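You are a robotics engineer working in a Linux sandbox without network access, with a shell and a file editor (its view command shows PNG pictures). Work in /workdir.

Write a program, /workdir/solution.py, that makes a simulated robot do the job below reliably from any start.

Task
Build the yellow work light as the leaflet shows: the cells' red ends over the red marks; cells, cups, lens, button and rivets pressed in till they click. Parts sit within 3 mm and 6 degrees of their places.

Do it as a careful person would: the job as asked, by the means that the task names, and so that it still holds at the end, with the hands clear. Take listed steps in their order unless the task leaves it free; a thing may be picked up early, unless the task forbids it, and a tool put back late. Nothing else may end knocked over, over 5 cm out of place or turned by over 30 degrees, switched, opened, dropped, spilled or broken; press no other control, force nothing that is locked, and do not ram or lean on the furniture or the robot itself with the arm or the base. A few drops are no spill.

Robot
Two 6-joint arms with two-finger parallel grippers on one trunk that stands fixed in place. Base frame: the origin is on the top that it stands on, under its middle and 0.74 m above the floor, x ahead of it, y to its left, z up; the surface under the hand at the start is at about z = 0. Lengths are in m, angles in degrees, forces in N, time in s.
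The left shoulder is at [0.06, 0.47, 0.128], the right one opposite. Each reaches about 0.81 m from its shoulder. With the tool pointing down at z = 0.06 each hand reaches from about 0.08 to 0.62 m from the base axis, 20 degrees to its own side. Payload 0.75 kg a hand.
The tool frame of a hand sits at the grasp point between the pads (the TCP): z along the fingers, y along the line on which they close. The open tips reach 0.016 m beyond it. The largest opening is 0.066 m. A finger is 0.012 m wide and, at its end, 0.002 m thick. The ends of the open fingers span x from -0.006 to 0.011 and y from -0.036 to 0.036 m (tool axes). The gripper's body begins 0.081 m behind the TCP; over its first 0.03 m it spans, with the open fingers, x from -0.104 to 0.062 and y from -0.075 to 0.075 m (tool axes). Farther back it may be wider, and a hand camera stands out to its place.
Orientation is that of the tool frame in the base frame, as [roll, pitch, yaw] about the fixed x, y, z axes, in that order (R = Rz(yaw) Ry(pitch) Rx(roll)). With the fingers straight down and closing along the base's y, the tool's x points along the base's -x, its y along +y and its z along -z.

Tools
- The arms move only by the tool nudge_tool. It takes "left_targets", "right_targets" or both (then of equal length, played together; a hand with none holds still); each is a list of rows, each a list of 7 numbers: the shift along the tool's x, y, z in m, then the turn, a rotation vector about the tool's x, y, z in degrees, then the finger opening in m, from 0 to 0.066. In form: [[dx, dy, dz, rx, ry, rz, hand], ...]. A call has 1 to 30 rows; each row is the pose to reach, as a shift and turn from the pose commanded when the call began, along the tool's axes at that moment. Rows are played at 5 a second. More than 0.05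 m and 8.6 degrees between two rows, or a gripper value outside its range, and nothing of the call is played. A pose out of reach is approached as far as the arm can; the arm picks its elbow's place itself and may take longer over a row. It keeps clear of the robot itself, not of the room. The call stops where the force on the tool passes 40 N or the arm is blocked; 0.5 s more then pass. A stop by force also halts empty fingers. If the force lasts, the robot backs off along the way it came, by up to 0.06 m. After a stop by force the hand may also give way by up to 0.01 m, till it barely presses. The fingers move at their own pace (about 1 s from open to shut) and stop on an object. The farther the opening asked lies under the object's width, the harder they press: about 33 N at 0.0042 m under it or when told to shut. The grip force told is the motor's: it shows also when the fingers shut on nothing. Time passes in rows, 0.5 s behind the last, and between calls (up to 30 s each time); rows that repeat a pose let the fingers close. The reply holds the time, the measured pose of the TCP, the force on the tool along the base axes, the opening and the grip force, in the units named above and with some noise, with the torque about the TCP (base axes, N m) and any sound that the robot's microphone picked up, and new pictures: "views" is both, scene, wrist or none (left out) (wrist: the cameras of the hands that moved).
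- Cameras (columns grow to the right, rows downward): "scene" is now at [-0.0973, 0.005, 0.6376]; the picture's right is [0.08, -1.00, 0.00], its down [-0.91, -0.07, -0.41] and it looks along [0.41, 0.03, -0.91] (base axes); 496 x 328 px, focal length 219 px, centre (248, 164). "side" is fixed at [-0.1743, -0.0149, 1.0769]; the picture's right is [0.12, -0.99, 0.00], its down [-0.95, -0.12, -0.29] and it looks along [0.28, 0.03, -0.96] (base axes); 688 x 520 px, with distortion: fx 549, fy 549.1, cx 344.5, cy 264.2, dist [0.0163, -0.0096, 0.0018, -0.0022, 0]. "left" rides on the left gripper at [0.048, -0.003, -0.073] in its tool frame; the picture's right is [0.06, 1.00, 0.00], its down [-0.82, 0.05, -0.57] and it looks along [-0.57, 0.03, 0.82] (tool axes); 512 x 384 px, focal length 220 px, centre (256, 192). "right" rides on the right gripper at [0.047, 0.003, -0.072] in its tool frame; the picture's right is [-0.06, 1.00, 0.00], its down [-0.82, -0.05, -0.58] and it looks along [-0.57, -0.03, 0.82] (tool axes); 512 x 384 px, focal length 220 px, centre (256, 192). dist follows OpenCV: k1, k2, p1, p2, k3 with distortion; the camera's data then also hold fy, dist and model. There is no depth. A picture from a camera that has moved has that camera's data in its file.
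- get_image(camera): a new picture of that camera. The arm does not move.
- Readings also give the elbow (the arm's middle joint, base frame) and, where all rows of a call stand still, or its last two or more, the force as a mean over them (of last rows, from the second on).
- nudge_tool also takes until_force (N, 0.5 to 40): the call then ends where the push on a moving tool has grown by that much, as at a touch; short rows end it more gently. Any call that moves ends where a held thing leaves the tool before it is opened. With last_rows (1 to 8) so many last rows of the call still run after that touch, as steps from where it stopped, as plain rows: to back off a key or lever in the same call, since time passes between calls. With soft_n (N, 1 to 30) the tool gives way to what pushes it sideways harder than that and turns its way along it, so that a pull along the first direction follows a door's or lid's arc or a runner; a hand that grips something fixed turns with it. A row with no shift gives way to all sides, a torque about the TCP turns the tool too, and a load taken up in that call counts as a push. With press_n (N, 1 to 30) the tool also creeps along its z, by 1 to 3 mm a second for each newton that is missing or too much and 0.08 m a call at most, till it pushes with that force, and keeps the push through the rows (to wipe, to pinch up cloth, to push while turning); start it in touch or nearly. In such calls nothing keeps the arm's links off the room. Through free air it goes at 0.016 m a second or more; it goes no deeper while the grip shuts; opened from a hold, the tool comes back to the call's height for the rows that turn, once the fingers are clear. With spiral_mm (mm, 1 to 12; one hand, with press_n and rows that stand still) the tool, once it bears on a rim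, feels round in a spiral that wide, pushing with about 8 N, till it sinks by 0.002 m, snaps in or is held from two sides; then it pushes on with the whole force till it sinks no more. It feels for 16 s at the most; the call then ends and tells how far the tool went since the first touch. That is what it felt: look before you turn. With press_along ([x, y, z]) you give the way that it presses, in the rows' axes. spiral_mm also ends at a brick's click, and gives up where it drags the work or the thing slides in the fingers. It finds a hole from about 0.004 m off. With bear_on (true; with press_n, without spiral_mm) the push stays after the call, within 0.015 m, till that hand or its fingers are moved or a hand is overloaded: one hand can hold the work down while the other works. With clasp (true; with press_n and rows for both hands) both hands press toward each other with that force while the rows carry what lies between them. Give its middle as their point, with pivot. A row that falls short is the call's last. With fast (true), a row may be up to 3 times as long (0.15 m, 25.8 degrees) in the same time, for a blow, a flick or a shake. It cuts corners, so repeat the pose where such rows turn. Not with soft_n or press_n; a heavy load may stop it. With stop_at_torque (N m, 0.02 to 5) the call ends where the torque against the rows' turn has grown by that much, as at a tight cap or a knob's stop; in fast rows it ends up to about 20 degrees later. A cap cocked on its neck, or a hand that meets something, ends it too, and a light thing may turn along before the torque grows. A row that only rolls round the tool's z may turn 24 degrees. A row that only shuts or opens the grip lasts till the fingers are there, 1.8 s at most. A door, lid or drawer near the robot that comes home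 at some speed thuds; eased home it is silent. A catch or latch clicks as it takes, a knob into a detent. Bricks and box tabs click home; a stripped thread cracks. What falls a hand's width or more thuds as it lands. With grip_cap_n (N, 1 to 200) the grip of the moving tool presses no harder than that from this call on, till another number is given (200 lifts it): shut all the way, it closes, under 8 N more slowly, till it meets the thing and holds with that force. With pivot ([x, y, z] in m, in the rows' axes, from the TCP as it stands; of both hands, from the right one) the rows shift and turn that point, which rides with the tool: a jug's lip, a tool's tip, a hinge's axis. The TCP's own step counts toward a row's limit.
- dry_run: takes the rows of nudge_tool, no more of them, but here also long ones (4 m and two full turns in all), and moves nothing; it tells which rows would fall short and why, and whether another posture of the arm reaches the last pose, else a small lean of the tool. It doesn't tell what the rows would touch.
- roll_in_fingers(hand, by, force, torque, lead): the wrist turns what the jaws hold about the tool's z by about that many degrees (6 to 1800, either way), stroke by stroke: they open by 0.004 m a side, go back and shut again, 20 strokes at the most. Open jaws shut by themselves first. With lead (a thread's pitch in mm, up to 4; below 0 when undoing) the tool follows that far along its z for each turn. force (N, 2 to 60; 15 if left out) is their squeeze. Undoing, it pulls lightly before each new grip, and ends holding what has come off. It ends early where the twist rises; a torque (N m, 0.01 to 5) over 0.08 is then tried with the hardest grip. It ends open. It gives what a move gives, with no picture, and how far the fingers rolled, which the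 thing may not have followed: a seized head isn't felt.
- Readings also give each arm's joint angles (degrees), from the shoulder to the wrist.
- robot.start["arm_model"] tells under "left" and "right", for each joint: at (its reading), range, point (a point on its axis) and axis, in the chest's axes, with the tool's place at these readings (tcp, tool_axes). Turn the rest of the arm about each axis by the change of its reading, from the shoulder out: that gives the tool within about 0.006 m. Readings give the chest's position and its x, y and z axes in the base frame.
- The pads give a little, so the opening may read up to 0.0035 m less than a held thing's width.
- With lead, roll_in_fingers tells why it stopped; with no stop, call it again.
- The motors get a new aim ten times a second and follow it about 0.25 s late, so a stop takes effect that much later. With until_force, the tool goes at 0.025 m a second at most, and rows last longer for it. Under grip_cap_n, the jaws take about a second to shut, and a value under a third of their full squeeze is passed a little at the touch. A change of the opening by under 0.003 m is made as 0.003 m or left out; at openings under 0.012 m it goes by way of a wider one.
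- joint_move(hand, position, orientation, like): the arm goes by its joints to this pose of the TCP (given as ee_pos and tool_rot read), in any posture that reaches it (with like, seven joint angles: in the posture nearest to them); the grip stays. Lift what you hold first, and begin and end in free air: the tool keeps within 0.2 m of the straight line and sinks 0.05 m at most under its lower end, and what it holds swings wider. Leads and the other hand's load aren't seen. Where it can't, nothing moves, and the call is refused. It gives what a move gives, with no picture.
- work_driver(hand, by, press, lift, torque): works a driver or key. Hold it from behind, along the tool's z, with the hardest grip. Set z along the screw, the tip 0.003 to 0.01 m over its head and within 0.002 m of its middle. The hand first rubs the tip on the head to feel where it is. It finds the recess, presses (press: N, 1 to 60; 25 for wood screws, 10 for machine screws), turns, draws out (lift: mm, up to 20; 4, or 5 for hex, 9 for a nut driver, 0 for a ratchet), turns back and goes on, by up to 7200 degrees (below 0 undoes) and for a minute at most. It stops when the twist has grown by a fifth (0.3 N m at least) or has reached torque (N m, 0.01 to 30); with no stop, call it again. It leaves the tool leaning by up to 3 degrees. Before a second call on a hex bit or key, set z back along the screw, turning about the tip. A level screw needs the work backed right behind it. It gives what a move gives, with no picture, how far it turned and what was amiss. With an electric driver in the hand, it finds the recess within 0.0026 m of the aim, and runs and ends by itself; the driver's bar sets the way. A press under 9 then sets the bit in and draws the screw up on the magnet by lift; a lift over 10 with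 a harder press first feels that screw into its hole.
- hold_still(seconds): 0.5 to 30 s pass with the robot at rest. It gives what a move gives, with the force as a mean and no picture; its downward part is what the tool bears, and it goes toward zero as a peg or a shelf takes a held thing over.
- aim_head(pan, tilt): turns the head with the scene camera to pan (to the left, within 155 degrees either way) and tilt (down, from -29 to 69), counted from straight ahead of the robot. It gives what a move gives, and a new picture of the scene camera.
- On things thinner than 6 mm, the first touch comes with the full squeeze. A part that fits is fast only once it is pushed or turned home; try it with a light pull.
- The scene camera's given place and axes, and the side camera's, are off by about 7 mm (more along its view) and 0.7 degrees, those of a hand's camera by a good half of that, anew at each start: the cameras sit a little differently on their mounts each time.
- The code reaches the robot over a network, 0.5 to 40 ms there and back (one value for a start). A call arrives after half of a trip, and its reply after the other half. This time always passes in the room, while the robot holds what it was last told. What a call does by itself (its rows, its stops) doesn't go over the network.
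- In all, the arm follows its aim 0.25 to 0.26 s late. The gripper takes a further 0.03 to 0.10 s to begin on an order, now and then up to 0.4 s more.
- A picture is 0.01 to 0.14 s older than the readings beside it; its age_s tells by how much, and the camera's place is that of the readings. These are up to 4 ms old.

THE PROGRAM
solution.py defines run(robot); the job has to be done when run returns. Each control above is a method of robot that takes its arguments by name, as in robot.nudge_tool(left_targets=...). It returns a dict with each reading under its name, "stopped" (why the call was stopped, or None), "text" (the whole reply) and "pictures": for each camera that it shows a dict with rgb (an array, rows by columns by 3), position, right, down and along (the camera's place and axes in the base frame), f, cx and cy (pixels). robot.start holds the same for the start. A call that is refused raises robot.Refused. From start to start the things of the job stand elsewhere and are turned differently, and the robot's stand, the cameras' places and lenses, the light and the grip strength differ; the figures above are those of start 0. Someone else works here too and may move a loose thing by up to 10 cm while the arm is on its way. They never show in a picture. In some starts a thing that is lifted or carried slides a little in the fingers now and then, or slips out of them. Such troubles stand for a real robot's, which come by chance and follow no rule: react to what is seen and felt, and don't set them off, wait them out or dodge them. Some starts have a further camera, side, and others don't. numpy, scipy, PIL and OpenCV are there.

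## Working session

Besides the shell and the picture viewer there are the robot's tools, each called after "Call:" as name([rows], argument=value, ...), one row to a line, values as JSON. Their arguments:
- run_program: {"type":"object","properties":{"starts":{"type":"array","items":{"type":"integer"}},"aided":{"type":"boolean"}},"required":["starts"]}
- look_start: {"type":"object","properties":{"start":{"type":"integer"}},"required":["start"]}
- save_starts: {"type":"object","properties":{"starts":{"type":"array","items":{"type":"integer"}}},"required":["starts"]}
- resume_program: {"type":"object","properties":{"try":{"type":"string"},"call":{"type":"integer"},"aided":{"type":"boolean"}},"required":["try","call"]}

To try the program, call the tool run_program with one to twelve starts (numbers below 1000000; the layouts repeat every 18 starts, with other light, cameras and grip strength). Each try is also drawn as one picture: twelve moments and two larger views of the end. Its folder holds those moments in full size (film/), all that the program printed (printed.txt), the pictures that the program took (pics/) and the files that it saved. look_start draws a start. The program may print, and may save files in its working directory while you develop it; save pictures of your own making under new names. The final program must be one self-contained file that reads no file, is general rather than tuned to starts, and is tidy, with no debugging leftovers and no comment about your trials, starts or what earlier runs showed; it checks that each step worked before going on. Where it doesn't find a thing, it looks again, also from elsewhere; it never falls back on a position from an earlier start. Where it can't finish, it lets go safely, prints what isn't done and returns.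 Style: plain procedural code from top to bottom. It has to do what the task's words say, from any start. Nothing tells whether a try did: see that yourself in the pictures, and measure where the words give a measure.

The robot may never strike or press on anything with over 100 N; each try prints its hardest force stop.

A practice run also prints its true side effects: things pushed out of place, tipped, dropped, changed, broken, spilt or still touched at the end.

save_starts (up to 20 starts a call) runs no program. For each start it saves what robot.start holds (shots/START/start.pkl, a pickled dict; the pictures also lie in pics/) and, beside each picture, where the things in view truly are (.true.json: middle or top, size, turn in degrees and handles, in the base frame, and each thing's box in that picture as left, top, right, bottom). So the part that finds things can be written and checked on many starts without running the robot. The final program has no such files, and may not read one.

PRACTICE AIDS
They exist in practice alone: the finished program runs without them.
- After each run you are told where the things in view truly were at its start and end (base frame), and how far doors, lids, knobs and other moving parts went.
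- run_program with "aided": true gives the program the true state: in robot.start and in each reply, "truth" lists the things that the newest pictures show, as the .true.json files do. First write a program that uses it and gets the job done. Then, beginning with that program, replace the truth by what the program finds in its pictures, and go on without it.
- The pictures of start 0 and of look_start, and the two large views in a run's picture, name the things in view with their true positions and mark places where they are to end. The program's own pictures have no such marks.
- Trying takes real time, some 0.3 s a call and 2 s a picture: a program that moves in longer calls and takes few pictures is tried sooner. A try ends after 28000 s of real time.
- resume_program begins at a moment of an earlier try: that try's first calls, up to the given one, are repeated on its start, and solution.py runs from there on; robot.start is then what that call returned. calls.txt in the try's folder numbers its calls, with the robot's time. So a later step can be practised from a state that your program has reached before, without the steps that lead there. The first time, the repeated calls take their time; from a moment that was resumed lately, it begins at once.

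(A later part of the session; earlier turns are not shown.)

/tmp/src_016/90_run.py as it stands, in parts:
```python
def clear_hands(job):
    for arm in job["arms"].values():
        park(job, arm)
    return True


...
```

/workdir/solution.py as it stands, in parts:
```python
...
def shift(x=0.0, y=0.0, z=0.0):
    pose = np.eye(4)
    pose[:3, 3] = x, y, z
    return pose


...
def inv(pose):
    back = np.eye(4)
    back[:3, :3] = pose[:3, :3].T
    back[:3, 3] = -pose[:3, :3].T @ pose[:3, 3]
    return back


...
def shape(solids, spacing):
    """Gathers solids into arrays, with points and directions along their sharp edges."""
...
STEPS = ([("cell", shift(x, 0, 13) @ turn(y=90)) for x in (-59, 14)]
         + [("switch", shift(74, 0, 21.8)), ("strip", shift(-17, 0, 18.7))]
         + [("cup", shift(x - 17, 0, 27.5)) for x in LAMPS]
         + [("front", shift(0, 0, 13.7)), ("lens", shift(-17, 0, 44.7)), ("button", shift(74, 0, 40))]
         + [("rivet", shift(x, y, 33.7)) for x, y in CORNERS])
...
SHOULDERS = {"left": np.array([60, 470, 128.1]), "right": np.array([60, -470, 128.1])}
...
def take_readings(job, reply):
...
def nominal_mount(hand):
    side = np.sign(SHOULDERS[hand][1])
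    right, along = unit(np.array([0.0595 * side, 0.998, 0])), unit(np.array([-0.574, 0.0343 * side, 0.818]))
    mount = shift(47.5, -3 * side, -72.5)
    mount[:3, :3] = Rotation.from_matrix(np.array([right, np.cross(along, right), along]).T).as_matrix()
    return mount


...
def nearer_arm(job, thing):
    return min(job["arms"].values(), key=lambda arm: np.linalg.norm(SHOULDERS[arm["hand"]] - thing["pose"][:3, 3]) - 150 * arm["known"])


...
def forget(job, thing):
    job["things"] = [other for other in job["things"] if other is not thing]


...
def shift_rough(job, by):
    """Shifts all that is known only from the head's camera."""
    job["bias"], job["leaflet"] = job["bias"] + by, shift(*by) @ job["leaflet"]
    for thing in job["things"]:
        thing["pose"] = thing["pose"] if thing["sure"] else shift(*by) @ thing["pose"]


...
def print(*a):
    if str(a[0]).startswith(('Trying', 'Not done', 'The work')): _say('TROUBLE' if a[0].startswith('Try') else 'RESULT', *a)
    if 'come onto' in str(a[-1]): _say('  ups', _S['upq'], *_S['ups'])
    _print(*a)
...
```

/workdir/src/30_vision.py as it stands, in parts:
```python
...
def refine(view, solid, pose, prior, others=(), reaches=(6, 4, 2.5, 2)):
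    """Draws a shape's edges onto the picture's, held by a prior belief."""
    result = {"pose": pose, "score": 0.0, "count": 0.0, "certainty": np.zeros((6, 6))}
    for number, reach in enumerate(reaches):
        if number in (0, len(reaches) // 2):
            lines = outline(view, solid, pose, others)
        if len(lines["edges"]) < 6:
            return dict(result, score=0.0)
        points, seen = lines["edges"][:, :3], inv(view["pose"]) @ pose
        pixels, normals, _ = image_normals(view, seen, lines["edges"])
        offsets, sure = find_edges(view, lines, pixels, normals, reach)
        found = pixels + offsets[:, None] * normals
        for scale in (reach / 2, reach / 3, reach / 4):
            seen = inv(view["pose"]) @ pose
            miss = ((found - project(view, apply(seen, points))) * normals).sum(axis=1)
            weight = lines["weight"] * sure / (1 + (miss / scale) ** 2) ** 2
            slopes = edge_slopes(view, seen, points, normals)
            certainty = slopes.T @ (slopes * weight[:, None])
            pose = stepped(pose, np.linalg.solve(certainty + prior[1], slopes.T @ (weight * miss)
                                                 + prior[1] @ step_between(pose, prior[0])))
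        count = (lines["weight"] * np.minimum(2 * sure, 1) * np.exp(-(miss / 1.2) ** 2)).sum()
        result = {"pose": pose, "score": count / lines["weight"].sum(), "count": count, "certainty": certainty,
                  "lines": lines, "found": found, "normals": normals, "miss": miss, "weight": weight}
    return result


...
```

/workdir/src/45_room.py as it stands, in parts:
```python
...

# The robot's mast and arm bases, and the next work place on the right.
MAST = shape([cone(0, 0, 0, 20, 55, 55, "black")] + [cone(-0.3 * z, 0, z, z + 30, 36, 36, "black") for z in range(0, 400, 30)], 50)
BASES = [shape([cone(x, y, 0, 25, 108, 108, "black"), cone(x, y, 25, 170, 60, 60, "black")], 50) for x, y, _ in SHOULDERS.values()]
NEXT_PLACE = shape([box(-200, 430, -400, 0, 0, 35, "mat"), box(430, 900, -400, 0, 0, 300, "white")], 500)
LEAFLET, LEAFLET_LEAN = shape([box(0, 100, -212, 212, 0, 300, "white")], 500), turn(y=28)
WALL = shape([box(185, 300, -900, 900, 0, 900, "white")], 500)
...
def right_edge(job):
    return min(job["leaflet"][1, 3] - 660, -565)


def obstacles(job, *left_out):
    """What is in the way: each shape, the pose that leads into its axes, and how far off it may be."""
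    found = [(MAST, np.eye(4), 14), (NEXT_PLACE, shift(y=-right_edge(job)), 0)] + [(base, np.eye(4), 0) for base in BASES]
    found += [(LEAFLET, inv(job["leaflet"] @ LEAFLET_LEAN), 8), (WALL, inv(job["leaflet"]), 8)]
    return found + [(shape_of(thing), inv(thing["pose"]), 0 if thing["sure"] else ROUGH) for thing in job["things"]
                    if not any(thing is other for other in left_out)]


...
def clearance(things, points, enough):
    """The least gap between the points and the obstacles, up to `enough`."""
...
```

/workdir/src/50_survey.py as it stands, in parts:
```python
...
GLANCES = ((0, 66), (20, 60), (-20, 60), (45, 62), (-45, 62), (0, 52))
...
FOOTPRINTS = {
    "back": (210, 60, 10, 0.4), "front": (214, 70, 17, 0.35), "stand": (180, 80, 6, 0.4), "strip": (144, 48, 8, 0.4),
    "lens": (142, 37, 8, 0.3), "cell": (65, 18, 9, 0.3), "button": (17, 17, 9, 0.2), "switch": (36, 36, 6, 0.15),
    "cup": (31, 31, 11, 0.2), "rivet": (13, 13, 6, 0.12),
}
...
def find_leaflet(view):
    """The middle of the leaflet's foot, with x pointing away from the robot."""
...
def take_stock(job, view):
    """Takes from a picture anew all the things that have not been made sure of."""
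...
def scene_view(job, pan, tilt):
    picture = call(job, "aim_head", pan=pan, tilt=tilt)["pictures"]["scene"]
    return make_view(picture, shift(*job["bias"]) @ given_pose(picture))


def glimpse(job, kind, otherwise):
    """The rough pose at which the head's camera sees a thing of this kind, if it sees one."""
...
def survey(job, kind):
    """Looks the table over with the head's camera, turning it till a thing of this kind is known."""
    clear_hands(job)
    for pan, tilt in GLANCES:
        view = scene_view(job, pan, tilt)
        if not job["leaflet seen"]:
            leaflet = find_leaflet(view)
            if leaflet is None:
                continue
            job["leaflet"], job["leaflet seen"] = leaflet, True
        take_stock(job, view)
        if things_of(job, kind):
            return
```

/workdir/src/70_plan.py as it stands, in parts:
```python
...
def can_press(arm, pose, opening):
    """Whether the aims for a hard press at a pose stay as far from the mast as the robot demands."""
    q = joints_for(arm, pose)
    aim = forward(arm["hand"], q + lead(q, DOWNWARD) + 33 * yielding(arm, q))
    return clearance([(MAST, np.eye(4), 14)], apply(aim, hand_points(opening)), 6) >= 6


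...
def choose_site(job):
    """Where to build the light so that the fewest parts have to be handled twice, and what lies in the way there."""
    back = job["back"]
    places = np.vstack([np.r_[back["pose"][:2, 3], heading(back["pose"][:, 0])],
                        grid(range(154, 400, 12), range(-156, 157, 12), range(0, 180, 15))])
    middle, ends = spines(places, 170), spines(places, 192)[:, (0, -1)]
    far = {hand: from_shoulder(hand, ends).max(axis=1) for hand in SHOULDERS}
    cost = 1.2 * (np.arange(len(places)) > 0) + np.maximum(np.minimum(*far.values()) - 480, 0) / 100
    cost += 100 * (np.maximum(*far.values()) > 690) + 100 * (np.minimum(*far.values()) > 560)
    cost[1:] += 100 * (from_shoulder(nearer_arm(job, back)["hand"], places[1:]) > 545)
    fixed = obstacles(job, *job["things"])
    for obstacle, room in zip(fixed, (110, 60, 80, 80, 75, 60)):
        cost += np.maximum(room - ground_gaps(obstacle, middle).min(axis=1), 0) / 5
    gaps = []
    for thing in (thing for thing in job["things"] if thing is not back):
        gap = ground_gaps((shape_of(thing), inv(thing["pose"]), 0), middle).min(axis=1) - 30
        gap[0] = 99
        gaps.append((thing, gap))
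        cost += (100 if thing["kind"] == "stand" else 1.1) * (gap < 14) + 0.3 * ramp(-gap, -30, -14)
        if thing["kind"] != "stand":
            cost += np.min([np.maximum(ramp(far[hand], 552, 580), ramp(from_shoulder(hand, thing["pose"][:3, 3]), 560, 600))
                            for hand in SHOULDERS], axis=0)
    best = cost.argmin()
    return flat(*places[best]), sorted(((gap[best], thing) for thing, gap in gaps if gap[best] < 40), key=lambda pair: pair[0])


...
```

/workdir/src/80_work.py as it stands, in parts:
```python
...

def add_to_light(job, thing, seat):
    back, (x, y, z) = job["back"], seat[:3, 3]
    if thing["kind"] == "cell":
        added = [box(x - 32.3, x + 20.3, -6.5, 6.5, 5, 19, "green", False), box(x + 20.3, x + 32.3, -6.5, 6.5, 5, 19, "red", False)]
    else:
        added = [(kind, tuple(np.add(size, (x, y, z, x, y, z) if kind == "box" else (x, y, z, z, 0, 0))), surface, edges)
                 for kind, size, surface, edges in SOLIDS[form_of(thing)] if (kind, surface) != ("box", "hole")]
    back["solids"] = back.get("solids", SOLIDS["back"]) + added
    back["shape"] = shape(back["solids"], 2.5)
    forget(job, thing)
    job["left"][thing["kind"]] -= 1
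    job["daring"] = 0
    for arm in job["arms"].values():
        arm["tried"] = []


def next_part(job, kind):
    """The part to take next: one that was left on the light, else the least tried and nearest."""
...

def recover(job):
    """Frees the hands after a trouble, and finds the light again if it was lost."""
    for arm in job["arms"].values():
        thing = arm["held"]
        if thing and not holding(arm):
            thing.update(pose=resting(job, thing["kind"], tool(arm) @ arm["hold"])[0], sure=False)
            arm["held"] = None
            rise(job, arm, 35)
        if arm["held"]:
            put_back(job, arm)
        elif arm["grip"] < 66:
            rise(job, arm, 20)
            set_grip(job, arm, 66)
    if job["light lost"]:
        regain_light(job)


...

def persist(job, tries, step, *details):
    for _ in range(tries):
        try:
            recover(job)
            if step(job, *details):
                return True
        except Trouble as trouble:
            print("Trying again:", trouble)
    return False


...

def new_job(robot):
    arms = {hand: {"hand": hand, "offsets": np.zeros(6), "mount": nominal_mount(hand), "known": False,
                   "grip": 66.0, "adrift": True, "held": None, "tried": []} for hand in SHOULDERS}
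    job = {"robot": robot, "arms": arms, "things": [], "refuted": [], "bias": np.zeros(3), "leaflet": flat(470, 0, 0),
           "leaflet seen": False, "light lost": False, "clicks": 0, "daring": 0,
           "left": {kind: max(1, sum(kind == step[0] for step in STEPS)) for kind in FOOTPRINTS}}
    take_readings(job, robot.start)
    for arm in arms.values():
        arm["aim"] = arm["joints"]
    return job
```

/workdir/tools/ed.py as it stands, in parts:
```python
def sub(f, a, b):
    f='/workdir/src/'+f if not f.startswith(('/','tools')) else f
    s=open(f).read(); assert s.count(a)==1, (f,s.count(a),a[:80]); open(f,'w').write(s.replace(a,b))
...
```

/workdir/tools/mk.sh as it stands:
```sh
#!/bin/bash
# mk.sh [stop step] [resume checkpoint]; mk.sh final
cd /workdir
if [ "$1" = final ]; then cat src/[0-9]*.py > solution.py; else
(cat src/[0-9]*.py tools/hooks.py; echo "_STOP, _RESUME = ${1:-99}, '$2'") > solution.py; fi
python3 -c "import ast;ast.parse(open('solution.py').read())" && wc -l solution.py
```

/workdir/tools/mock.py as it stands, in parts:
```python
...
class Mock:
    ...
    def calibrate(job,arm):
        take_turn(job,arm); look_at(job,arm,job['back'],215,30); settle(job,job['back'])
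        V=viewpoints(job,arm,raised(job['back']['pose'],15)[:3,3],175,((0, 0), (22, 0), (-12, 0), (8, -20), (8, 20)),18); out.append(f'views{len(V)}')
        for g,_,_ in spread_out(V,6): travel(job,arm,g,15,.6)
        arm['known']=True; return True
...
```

```bash
cd /workdir; cat src/10_geom.py; sed -n 1,18p src/30_vision.py; cat src/35_fingers.py; grep -n "leaflet" src/*.py | cut -c1-170; grep -n "'lines'\|'found'\|'miss'\|'normals'" tools/*.py | cut -c1-120; ls runs/010_start18 runs/011_start3[01] 2>&1 | head
```

```text
from functools import cache
from itertools import chain, islice, product

import cv2
import numpy as np
from scipy.optimize import least_squares
from scipy.spatial.transform import Rotation

# Lengths are in mm and angles in degrees, except where they meet the robot's own calls.
# A pose is a 4 x 4 matrix; a step is a shift and a rotation vector in a pose's own axes.

RAD = np.pi / 180


def shift(x=0.0, y=0.0, z=0.0):
    pose = np.eye(4)
    pose[:3, 3] = x, y, z
    return pose


def turn(x=0.0, y=0.0, z=0.0):
    pose = np.eye(4)
    pose[:3, :3] = cv2.Rodrigues(np.array([x, y, z], float) * RAD)[0]
    return pose


def inv(pose):
    back = np.eye(4)
    back[:3, :3] = pose[:3, :3].T
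    back[:3, 3] = -pose[:3, :3].T @ pose[:3, 3]
    return back


def apply(pose, points):
    return np.asarray(points, float) @ pose[:3, :3].T + pose[:3, 3]


def stepped(pose, step):
    return pose @ shift(*step[:3]) @ turn(*step[3:])


def step_between(a, b):
    between = inv(a) @ b
    return np.r_[between[:3, 3], Rotation.from_matrix(between[:3, :3]).as_rotvec(degrees=True)]


def flat(x, y, yaw, z=0.0):
    return shift(x, y, z) @ turn(z=yaw)


def heading(vector):
    return np.arctan2(vector[1], vector[0]) / RAD


def wrap(angle):
    return (angle + 180) % 360 - 180


def unit(vectors):
    return vectors / np.maximum(np.linalg.norm(vectors, axis=-1, keepdims=True), 1e-9)


def ramp(values, low, high):
    return np.clip((values - low) / (high - low), 0, 1)


# ---------------------------------------------------------------------------------------------
# Fitting shapes to pictures
# ---------------------------------------------------------------------------------------------

def colour_features(rgb):
    """Brightness and two colour ratios of every pixel, counted from the blue mat's."""
    r, g, b = np.log(rgb + 8).transpose(2, 0, 1)
    features = np.dstack([(r + g + b) / 3, r - b, g - (r + b) / 2])
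    some = features[::4, ::4].reshape(-1, 3)
    light = some[(some[:, 0] > np.percentile(some[:, 0], 90) - 0.9) & (abs(some[:, 2]) < 0.15)]
    some = light if len(light) > 50 else some
    mat = np.percentile(some, 8, axis=0)
    for _ in range(3):
        mat = np.median(some[np.argsort(abs(some[:, 1] - mat[1]))[:max(20, (abs(some[:, 1] - mat[1]) < 0.07).sum())]], axis=0)
    return features - mat


def make_view(picture, pose):


# ---------------------------------------------------------------------------------------------
# The fingers as a hand's camera sees them
# ---------------------------------------------------------------------------------------------

# Points of a finger in the tool's axes, with y counted outward from the finger's gripping face.
FINGER_EDGES = np.array([[(14.4, 13.7, -12.6), (8.8, 2.3, 14.5)], [(7.0, 0.0, 16.35), (0.0, 0.0, 16.2)],
                         [(-2.3, 0.2, 13.8), (-23.6, 6.1, -45.2)]])
FINGER_HULLS = (
    [(8.5, 0, 16.3), (8.5, 1.6, 16.1), (-1.5, 0, 16.1), (20, 25, -40), (20, 5, -40), (-28, 7, -57), (-28, 40, -57)],
    [(x, y, z) for x, z in ((20, -38), (24, -42), (25.5, -47), (25, -54), (17, -60)) for y in (7, 34)],
    [(x, y, z) for x, z in ((17, -60), (-28, -57), (-45, -75), (0, -70)) for y in (8, 60)],
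)
TIP = shift(3.5, 0, 16)


def finger_points(points, side, opening):
    return np.asarray(points, float) * (1, side, 1) + (0, side * opening / 2, 0)


def finger_lines(opening):
    edges = np.vstack([along_line(*finger_points(ends, side, opening)[::-side], 1.5)
                       for side in (-1, 1) for ends in FINGER_EDGES])
    count = len(edges)
    return {"edges": edges, "inner": np.full(count, SURFACES.index("black")), "outer": np.zeros(count, int),
            "weight": np.ones(count)}


def fit_mount(picture, nominal, opening):
    """Finds from the fingers' outline where the camera truly sits on its hand."""
    view, lines = make_view(picture, nominal), finger_lines(opening)
    prior = belief(np.eye(4), (6, 6, 6, 0.3, 0.3, 0.3))
    fits = [refine(view, lines, shift(x, y, z), prior, reaches=(14, 8, 5, 3, 2, 2))
            for x in (-7, 0, 7) for y in (-7, 0, 7) for z in (-7, 0, 7)]
    return inv(max(fits, key=lambda fit: fit["score"])["pose"]) @ nominal


def hide_fingers(view, mount, opening):
    hidden = np.zeros(view["open"].shape, np.uint8)
    for side in (-1, 1):
        for hull in FINGER_HULLS:
            pixels = project(view, apply(inv(mount), finger_points(hull, side, opening)))
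            cv2.fillConvexPoly(hidden, cv2.convexHull(np.round(np.clip(pixels, -5000, 5000)).astype(np.int32)), 1)
    view["open"] = np.float32(1 - cv2.dilate(hidden, np.ones((5, 5), np.uint8)))
src/27_job.py:31:# The leaflet's steps, with each part's seat in the axes of the light's back.
src/45_room.py:46:    return min(job["leaflet"][1, 3] - 660, -565)
src/45_room.py:52:    found += [(LEAFLET, inv(job["leaflet"] @ LEAFLET_LEAN), 8), (WALL, inv(job["leaflet"]), 8)]
src/50_survey.py:48:        "leaflet": covered, "mat": sight - covered,
src/50_survey.py:91:def find_leaflet(view):
src/50_survey.py:92:    """The middle of the leaflet's foot, with x pointing away from the robot."""
src/50_survey.py:100:    score, point, yaw = best_match((maps["leaflet"], maps["mat"]), kernels)
src/50_survey.py:138:    """Leaves out of a picture the leaflet, the wall and the robot."""
src/50_survey.py:139:    hide(view, apply(job["leaflet"], [(x, 214 * side, z) for x, z in ((-3, 0), (150, 270), (195, 0)) for side in SIDES]))
src/50_survey.py:141:        hide(view, apply(job["leaflet"], cube((290, y + 75, 0), 105, 76, 0)))
src/50_survey.py:189:        if not job["leaflet seen"]:
src/50_survey.py:190:            leaflet = find_leaflet(view)
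src/50_survey.py:191:            if leaflet is None:
src/50_survey.py:193:            job["leaflet"], job["leaflet seen"] = leaflet, True
src/60_look.py:70:    """Whether a find lies behind the leaflet's foot, and so is only a drawing on it."""
src/60_look.py:71:    x, y, _ = apply(inv(job["leaflet"]), pose[:3, 3])
src/60_look.py:286:    job["bias"], job["leaflet"] = job["bias"] + by, shift(*by) @ job["leaflet"]
src/80_work.py:266:    """One go at a step of the leaflet; tells whether the step is done."""
src/80_work.py:383:    job = {"robot": robot, "arms": arms, "things": [], "refuted": [], "bias": np.zeros(3), "leaflet": flat(470, 0, 0),
src/80_work.py:384:           "leaflet seen": False, "light lost": False, "clicks": 0, "daring": 0,
src/90_run.py:4:    """Works through the leaflet's steps, and gives those that are left."""
tools/dev.py:14:        if 'lines' not in r: continue
tools/dev.py:15:        px=project(view,apply(inv(view['pose'])@r['pose'],r['lines']['edges'][:,:3]))
tools/dev.py:16:        for p,w,lw in zip(px,r['weight'],r['lines']['weight']):
tools/hooks.py:73:def _sink_after(r, b, job, arm, goal): _say('  sink', ' '.join(_S['sink'][1]), 'miss', _miss(arm, goal
tools/pfit.py:28:            if 'lines' not in r: continue
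tools/pfit.py:47:    if 'lines' not in r: return np.zeros((size,size,3),np.uint8)
tools/pfit.py:48:    px=project(view,apply(inv(view['pose'])@r['pose'],r['lines']['edges'][:,:3])); lo,hi=px.min(0)-8,px
tools/pfit.py:56:        if 'lines' not in r: continue
tools/pfit.py:57:        px,nm,_=image_normals(view,inv(view['pose'])@r['pose'],r['lines']['edges'])
tools/pfit.py:60:            for k in set(r['lines'][key]): out.setdefault(SURFACES[k],[]).append(f[(r['lines'][key]==k)
runs/010_start18:
calls.txt
film.png
log.pkl
printed.txt
solution.py

runs/011_start30:
calls.txt
film.png
```

```bash
cd /workdir; cat > /tmp/e.py <<'E'
exec(open('/workdir/tools/ed.py').read())
sub('30_vision.py','''"certainty": certainty,
                  "lines": lines, "found": found, "normals": normals, "miss": miss, "weight": weight}''','''"certainty": certainty}''')
sub('45_room.py','''    found = [(MAST, np.eye(4), 14), (NEXT_PLACE, shift(y=-right_edge(job)), 0)] + [(base, np.eye(4), 0) for base in BASES]
    found += [(LEAFLET, inv(job["leaflet"] @ LEAFLET_LEAN), 8), (WALL, inv(job["leaflet"]), 8)]
''','''    found = list(ROBOT)
    if job["leaflet"] is not None:
        found += [(LEAFLET, inv(job["leaflet"] @ LEAFLET_LEAN), 8), (WALL, inv(job["leaflet"]), 8),
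                  (NEXT_PLACE, shift(y=-right_edge(job)), 0)]
''')
sub('45_room.py','''# The robot's mast and arm bases, and the next work place on the right.
''','''# The robot's mast and arm bases; the next work place on the right, the leaflet and the wall behind it.
''')
sub('45_room.py','''NEXT_PLACE = shape(''','''ROBOT = [(MAST, np.eye(4), 14)] + [(base, np.eye(4), 0) for base in BASES]
NEXT_PLACE = shape(''')
sub('70_plan.py','(110, 60, 80, 80, 75, 60)','(110, 80, 80, 75, 60, 60)')
sub('70_plan.py','clearance([(MAST, np.eye(4), 14)], ','clearance(ROBOT[:1], ')
sub('50_survey.py','''        view = scene_view(job, pan, tilt)
        if not job["leaflet seen"]:
            leaflet = find_leaflet(view)
            if leaflet is None:
                continue
            job["leaflet"], job["leaflet seen"] = leaflet, True
        take_stock(job, view)
''','''        take_stock(job, scene_view(job, pan, tilt))
''')
s=open('/workdir/src/80_work.py').read()
k=s.index('def recover(job)'); k0=s.index('def add_to_light(')
tail=s[s.index('def persist('):]
s=s[:s.index('def persist(')].rstrip()+'\n'
head='''# ---------------------------------------------------------------------------------------------
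# %s
# ---------------------------------------------------------------------------------------------

'''
s=s[:k0]+head%"One step of the leaflet, and getting over troubles"+s[k0:]
open('/workdir/src/80_work.py','w').write(s)
open('/workdir/src/90_run.py','w').write('\n\n'+head%"The whole job"+'''def new_job(robot):
    """All that the program knows of the arms, the things on the table and its own progress."""
    arms = {hand: {"hand": hand, "offsets": np.zeros(6), "mount": nominal_mount(hand), "known": False,
                   "grip": 66.0, "adrift": True, "held": None, "tried": []} for hand in SHOULDERS}
    job = {"robot": robot, "arms": arms, "things": [], "refuted": [], "bias": np.zeros(3), "leaflet": None,
           "light lost": False, "clicks": 0, "daring": 0,
           "left": {kind: max(1, sum(kind == step[0] for step in STEPS)) for kind in FOOTPRINTS}}
    take_readings(job, robot.start)
    for arm in arms.values():
        arm["aim"] = arm["joints"]
    return job


def persist(job, tries, step, *details):
    """Has so many goes at a step, and tells whether one of them did it."""
    for _ in range(tries):
        try:
            recover(job)
            if step(job, *details):
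                return True
        except (Trouble, np.linalg.LinAlgError) as trouble:
            print("Trying again:", trouble)
    return False


def find_room(job):
    """Finds the leaflet, which also tells where the wall and the next work place are."""
    clear_hands(job)
    for pan, tilt in GLANCES:
        job["leaflet"] = find_leaflet(scene_view(job, pan, tilt))
        if job["leaflet"] is not None:
            return True
    return False


def find_back(job):
    """Finds the light's back, and learns the nearer arm from it."""
    back = job["back"] = next_part(job, "back")
    if not calibrate(job, nearer_arm(job, back)):
        forget(job, back)
    return back["sure"]


def correct_head(job):
    """Learns from the back, whose place is known now, how far off the head's camera is."""
    bias = (job["back"]["pose"] - glimpse(job, "back", job["back"]["pose"]))[:3, 3]
    if np.linalg.norm(bias) < 50:
        shift_rough(job, bias)
    return True


def ready_arms(job):
    job["light lost"] = not all(arm["known"] or calibrate(job, arm) for arm in job["arms"].values())
    return not job["light lost"]


def build(job, steps):
    """Works through the leaflet's steps, and gives those that are left."""
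    while steps and persist(job, 20, fit_part, *steps[0]):
        steps = steps[1:]
    return steps


def run(robot):
    job = new_job(robot)
    preparations = ((2, find_room), (4, find_back), (2, correct_head), (16, prepare_site), (4, ready_arms))
    ready = all(persist(job, tries, step) for tries, step in preparations)
    left = build(job, STEPS) if ready else STEPS
    job["light lost"] = False
    persist(job, 3, clear_hands)
    print("Not done: " + ", ".join(kind for kind, _ in left) if left else "The work light is built.")
''')
E
python3 /tmp/e.py; cat > tools/unused.py <<'E'
import ast,re,collections,sys
src=open('/workdir/solution.py').read(); t=ast.parse(src)
names=collections.Counter(n.id for n in ast.walk(t) if isinstance(n,ast.Name) and isinstance(n.ctx,ast.Load))
for n in t.body:
    ds=[n.name] if isinstance(n,(ast.FunctionDef,ast.ClassDef)) else [x.id for a in getattr(n,'targets',[]) for x in ast.walk(a) if isinstance(x,ast.Name)] if isinstance(n,ast.Assign) else [a.asname or a.name for a in n.names] if isinstance(n,(ast.Import,ast.ImportFrom)) else []
    for d in ds:
        if not names[d] and d!='run': print('unused',d)
for f in ast.walk(t):
    if isinstance(f,ast.FunctionDef):
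        loads={n.id for n in ast.walk(f) if isinstance(n,ast.Name) and isinstance(n.ctx,ast.Load)}
        st={n.id for n in ast.walk(f) if isinstance(n,ast.Name) and isinstance(n.ctx,ast.Store)}|{a.arg for a in f.args.args}
        if st-loads-{'_'}: print('in',f.name,st-loads-{'_'})
print('long lines',[(i+1,len(l)) for i,l in enumerate(src.split('\n')) if len(l)>135])
E
tools/mk.sh final; python3 tools/unused.py; OMP_NUM_THREADS=1 python3 tools/mock.py 0 13 | cut -c1-300
```

```text
2067 solution.py
unused wrap
in prepare_site {'gap'}
long lines [(1007, 154), (1287, 136), (1345, 136), (1747, 139)]
None [] 0 sim810 cpu56 dry67 [238. -36.  15.] views42 bacR1 views37 celL3 celL3 swiL2 strR3 cupR1 cupR1 cupR1 cupR1 froR2 lenL6 butL4 rivL11 rivR10 rivL2 rivR12 rivL13 rivL12 [The work light is built.]
None [] 13 sim861 cpu25 dry145 [238.  36. -15.] views51 lenL3 bacL2 views37 celL11 celL4 swiL2 strR1 cupR1 cupL1 cupR4 cupR1 froR1 lenL6 butL4 rivL13 rivL14 rivL8 rivL12 rivL2 rivL11 [The work light is built.]
```

```bash
cd /workdir; ls; ls src tools; wc -l src/*.py; cat tools/mk.sh; python3 tools/unused.py
```

```text
exp
pics
runs
shots
solution.py
src
src_018
src_019
src_021
src_023
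src_024
src_027
start0
tools
v
src:
10_geom.py
20_shapes.py
25_parts.py
27_job.py
30_vision.py
35_fingers.py
40_arms.py
45_room.py
47_moves.py
50_survey.py
60_look.py
70_plan.py
80_work.py
90_run.py

tools:
ba_back.py
base.py
cups.py
data.py
dev.py
ed.py
held.py
holds.py
holdset.py
hooks.py
kin.py
mk.sh
mock.py
mont.py
pfit.py
snap.py
tr.sh
truth.py
unused.py
zoom.py
   66 src/10_geom.py
   75 src/20_shapes.py
   65 src/25_parts.py
   49 src/27_job.py
  227 src/30_vision.py
   45 src/35_fingers.py
  145 src/40_arms.py
  100 src/45_room.py
  177 src/47_moves.py
  190 src/50_survey.py
  343 src/60_look.py
  158 src/70_plan.py
  350 src/80_work.py
   77 src/90_run.py
 2067 total
#!/bin/bash
# mk.sh [stop step] [resume checkpoint]; mk.sh final
cd /workdir
if [ "$1" = final ]; then cat src/[0-9]*.py > solution.py; else
(cat src/[0-9]*.py tools/hooks.py; echo "_STOP, _RESUME = ${1:-99}, '$2'") > solution.py; fi
python3 -c "import ast;ast.parse(open('solution.py').read())" && wc -l solution.py
unused wrap
in prepare_site {'gap'}
long lines [(1007, 154), (1287, 136), (1345, 136), (1747, 139)]
```

```bash
cd /workdir; grep -n "wrap" src/*.py tools/*.py | head -30; sed -n '1007p;1287p;1345p;1747p' solution.py; grep -n "gap" src/80_work.py src/70_plan.py | head -30
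```

```text
src/10_geom.py:55:def wrap(angle):
tools/hooks.py:29:def _wrap(name, after=None, before=None):
tools/hooks.py:49:        if abs(c[0]) < 110 and abs(c[1]) < 32 and t is not b[0]: out.append('%s%s y%d t%d' % (t['name'].split()[-1], c, wrap(t['yaw'] - b[0]['yaw']), t['tilt']))
tools/hooks.py:53:_wrap('look', _look)
tools/hooks.py:54:_wrap('best_fit', lambda r, b, job, view, thing, radius: _say('  fit', thing['kind'], 'r%d' % radius, 's%.2f n%.0f' % (r['score'], r['count']), 'step', step_between(thing['pose'], r['pose']), 'at', _p(r['pose'] @ inv(lying(thing['kind'])))[[0, 1, 2, 5]], '%.1fs' % _S['dt']))
tools/hooks.py:55:_wrap('find_hold', lambda r, b, job, arm, view: _say('  hold', b is not arm['hold'], 'step', step_between(inv(b), inv(arm['hold'])) * -1, 'open %.1f' % arm['opening']), lambda job, arm, view: arm['hold'])
tools/hooks.py:56:_wrap('track_light', lambda r, b, job, view: _say('  track', step_between(b, job['back']['pose'])), lambda job, view: job['back']['pose'])
tools/hooks.py:57:_wrap('solve_arm', lambda r, b, arm, o, s, *a: _say('  solve', arm['hand'], len(s), 'agree %d waist %.1f' % (r[2], r[1]), 'off', arm['offsets'], 'mount', step_between(arm['first mount'], arm['mount']), 'back', _p(r[0])[[0, 1, 5]], '%.1fs' % _S['dt']))
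tools/hooks.py:58:_wrap('sight_back', lambda r, b, *a: r[0] is None and _say('  sight_back failed'))
tools/hooks.py:59:_wrap('sight_seat', lambda r, b, job, arm, goal, seat: _say('  sight', step_between(goal, tool(arm))[:2].round(), 'doubt %.2f' % doubt_at(seat, job['back']['certainty']), 'foreseen %.2f' % doubt_at(seat, foresee(job, arm, tool(arm)))))
tools/hooks.py:63:_wrap('plan', _plan)
tools/hooks.py:64:_wrap('choose_site', lambda r, b, job: _say(' site', _p(r[0])[[0, 1, 5]], [(round(g), t['kind'], t['sure']) for g, t in r[1]]))
tools/hooks.py:65:_wrap('take_stock', lambda r, b, job, view: _say(' stock', 'leaf', _p(job['leaflet'])[[0, 1, 5]], ' '.join('%s(%.0f,%.0f)' % (t['kind'], *footing(t)[:2, 3]) for t in job['things']), '%.1fs' % _S['dt']))
tools/hooks.py:67:_wrap('align', lambda r, b, job, arm, goal, point, tol: _say('  align', _S['calls'] - b[0], 'from', b[1], 'to', _miss(arm, goal, point), 'trim', np.round(arm['bias'] * 100).astype(int)), lambda job, arm, goal, point, tol: (_S['calls'], _miss(arm, goal, point)))
tools/hooks.py:71:_wrap('run_up', _run_up)
tools/hooks.py:74:_wrap('sink', _sink_after, _sink_before)
tools/hooks.py:75:_wrap('play', lambda r, b, job, arm, *a, **k: _S.get('sink') and _S['sink'][1].append('%.1f,%.1f,%.1f/%.0f' % (*_miss(arm, _S['sink'][0])[:3], arm['force'][2])))
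tools/hooks.py:76:_wrap('reset_aim', lambda r, b, job, arm: _say('  reset', arm['hand'], np.round((arm['aim'] - arm['joints']) * 100).astype(int)))
tools/hooks.py:77:_wrap('set_grip', lambda r, b, job, arm, o: o == 0 and _say('  grip %.1f' % arm['opening'], _S['last'][arm['hand'] + '_grasp_force']))
tools/hooks.py:80:_wrap('press', _press_after, _press_before)
tools/hooks.py:81:_wrap('add_to_light', lambda r, b, job, thing, seat: _say('DONE', thing['kind'], 'by hand', _p(inv(job['back']['pose']) @ thing['pose'])[:3] - seat[:3, 3], _rel()))
tools/hooks.py:82:_wrap('feel', lambda r, b, job, arm: _say('  feel moved', _miss(arm, b), 'F', arm['force']), lambda job, arm: tool(arm))
tools/hooks.py:88:_wrap('tamp', None, lambda job, thing: _say(' tamp', _rel()))
tools/hooks.py:89:_wrap('held_level', lambda r, b, *a: _say('  level', r))
tools/hooks.py:90:_wrap('correct_depth', lambda r, b, arm, early: early > 0 and _say('  depth %.1f' % early))
tools/hooks.py:91:_wrap('inspect', lambda r, b, job, arm, thing: _say(' inspect', thing['kind'], r))
tools/hooks.py:97:_wrap('fit_part', None, _checkpoint)
        "rivet": (1 - coloured) * ramp(warm, 0.0, 0.08) * ramp(cv2.morphologyEx(bright, cv2.MORPH_TOPHAT, square), 0.03, 0.3) * ramp(bright, -0.05, 0.15),
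    return min(job["arms"].values(), key=lambda arm: np.linalg.norm(SHOULDERS[arm["hand"]] - thing["pose"][:3, 3]) - 150 * arm["known"])
    starts = [slide(view, solid, pads @ turn(y=pitch) @ inv(pads) @ pose, 10 if long else 6, others, axes[:3, (0, 2)].T * [[long], [1]])
    fit = refine(view, shape_of(back), back["pose"], belief(back["pose"], (1, 1, 1, 0.3, 0.3, 0.3)), neighbours(job, back), (4, 3, 2.5, 2))
src/80_work.py:335:    for gap, thing in near:
src/70_plan.py:36:    gap = clearance(around, points[len(BODY):], body) if body > -1 else -np.inf
src/70_plan.py:39:    return (7 - gap) ** 2 / 5 + 10 * (gap < -1) + awkward + 1.5 * repeats if gap > -overlap else np.inf
src/70_plan.py:109:        cost += np.maximum(room - ground_gaps(obstacle, middle).min(axis=1), 0) / 5
src/70_plan.py:110:    gaps = []
src/70_plan.py:112:        gap = ground_gaps((shape_of(thing), inv(thing["pose"]), 0), middle).min(axis=1) - 30
src/70_plan.py:113:        gap[0] = 99
src/70_plan.py:114:        gaps.append((thing, gap))
src/70_plan.py:115:        cost += (100 if thing["kind"] == "stand" else 1.1) * (gap < 14) + 0.3 * ramp(-gap, -30, -14)
src/70_plan.py:120:    return flat(*places[best]), sorted(((gap[best], thing) for thing, gap in gaps if gap[best] < 40), key=lambda pair: pair[0])
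src/70_plan.py:130:    gap = np.min([ground_gaps(obstacle, middle).min(axis=1) - obstacle[2] for obstacle in around], axis=0) - width / 2
src/70_plan.py:136:    cost = (np.maximum(50 - gap, 0) / 10 + np.maximum(abs(reach - 400) - 90, 0) / 15 + np.maximum(fetch - 520, 0) / 15
src/70_plan.py:139:        best = np.where(gap > 12, cost, np.inf).argmin()
src/70_plan.py:140:        if gap[best] <= 12:
src/70_plan.py:143:        yield [flat(*place) @ lying(kind) for place in places[(here < 1) & (gap > max(12, min(gap[best], 50) - 10))]]
src/70_plan.py:144:        gap[here < 45] = 0
```

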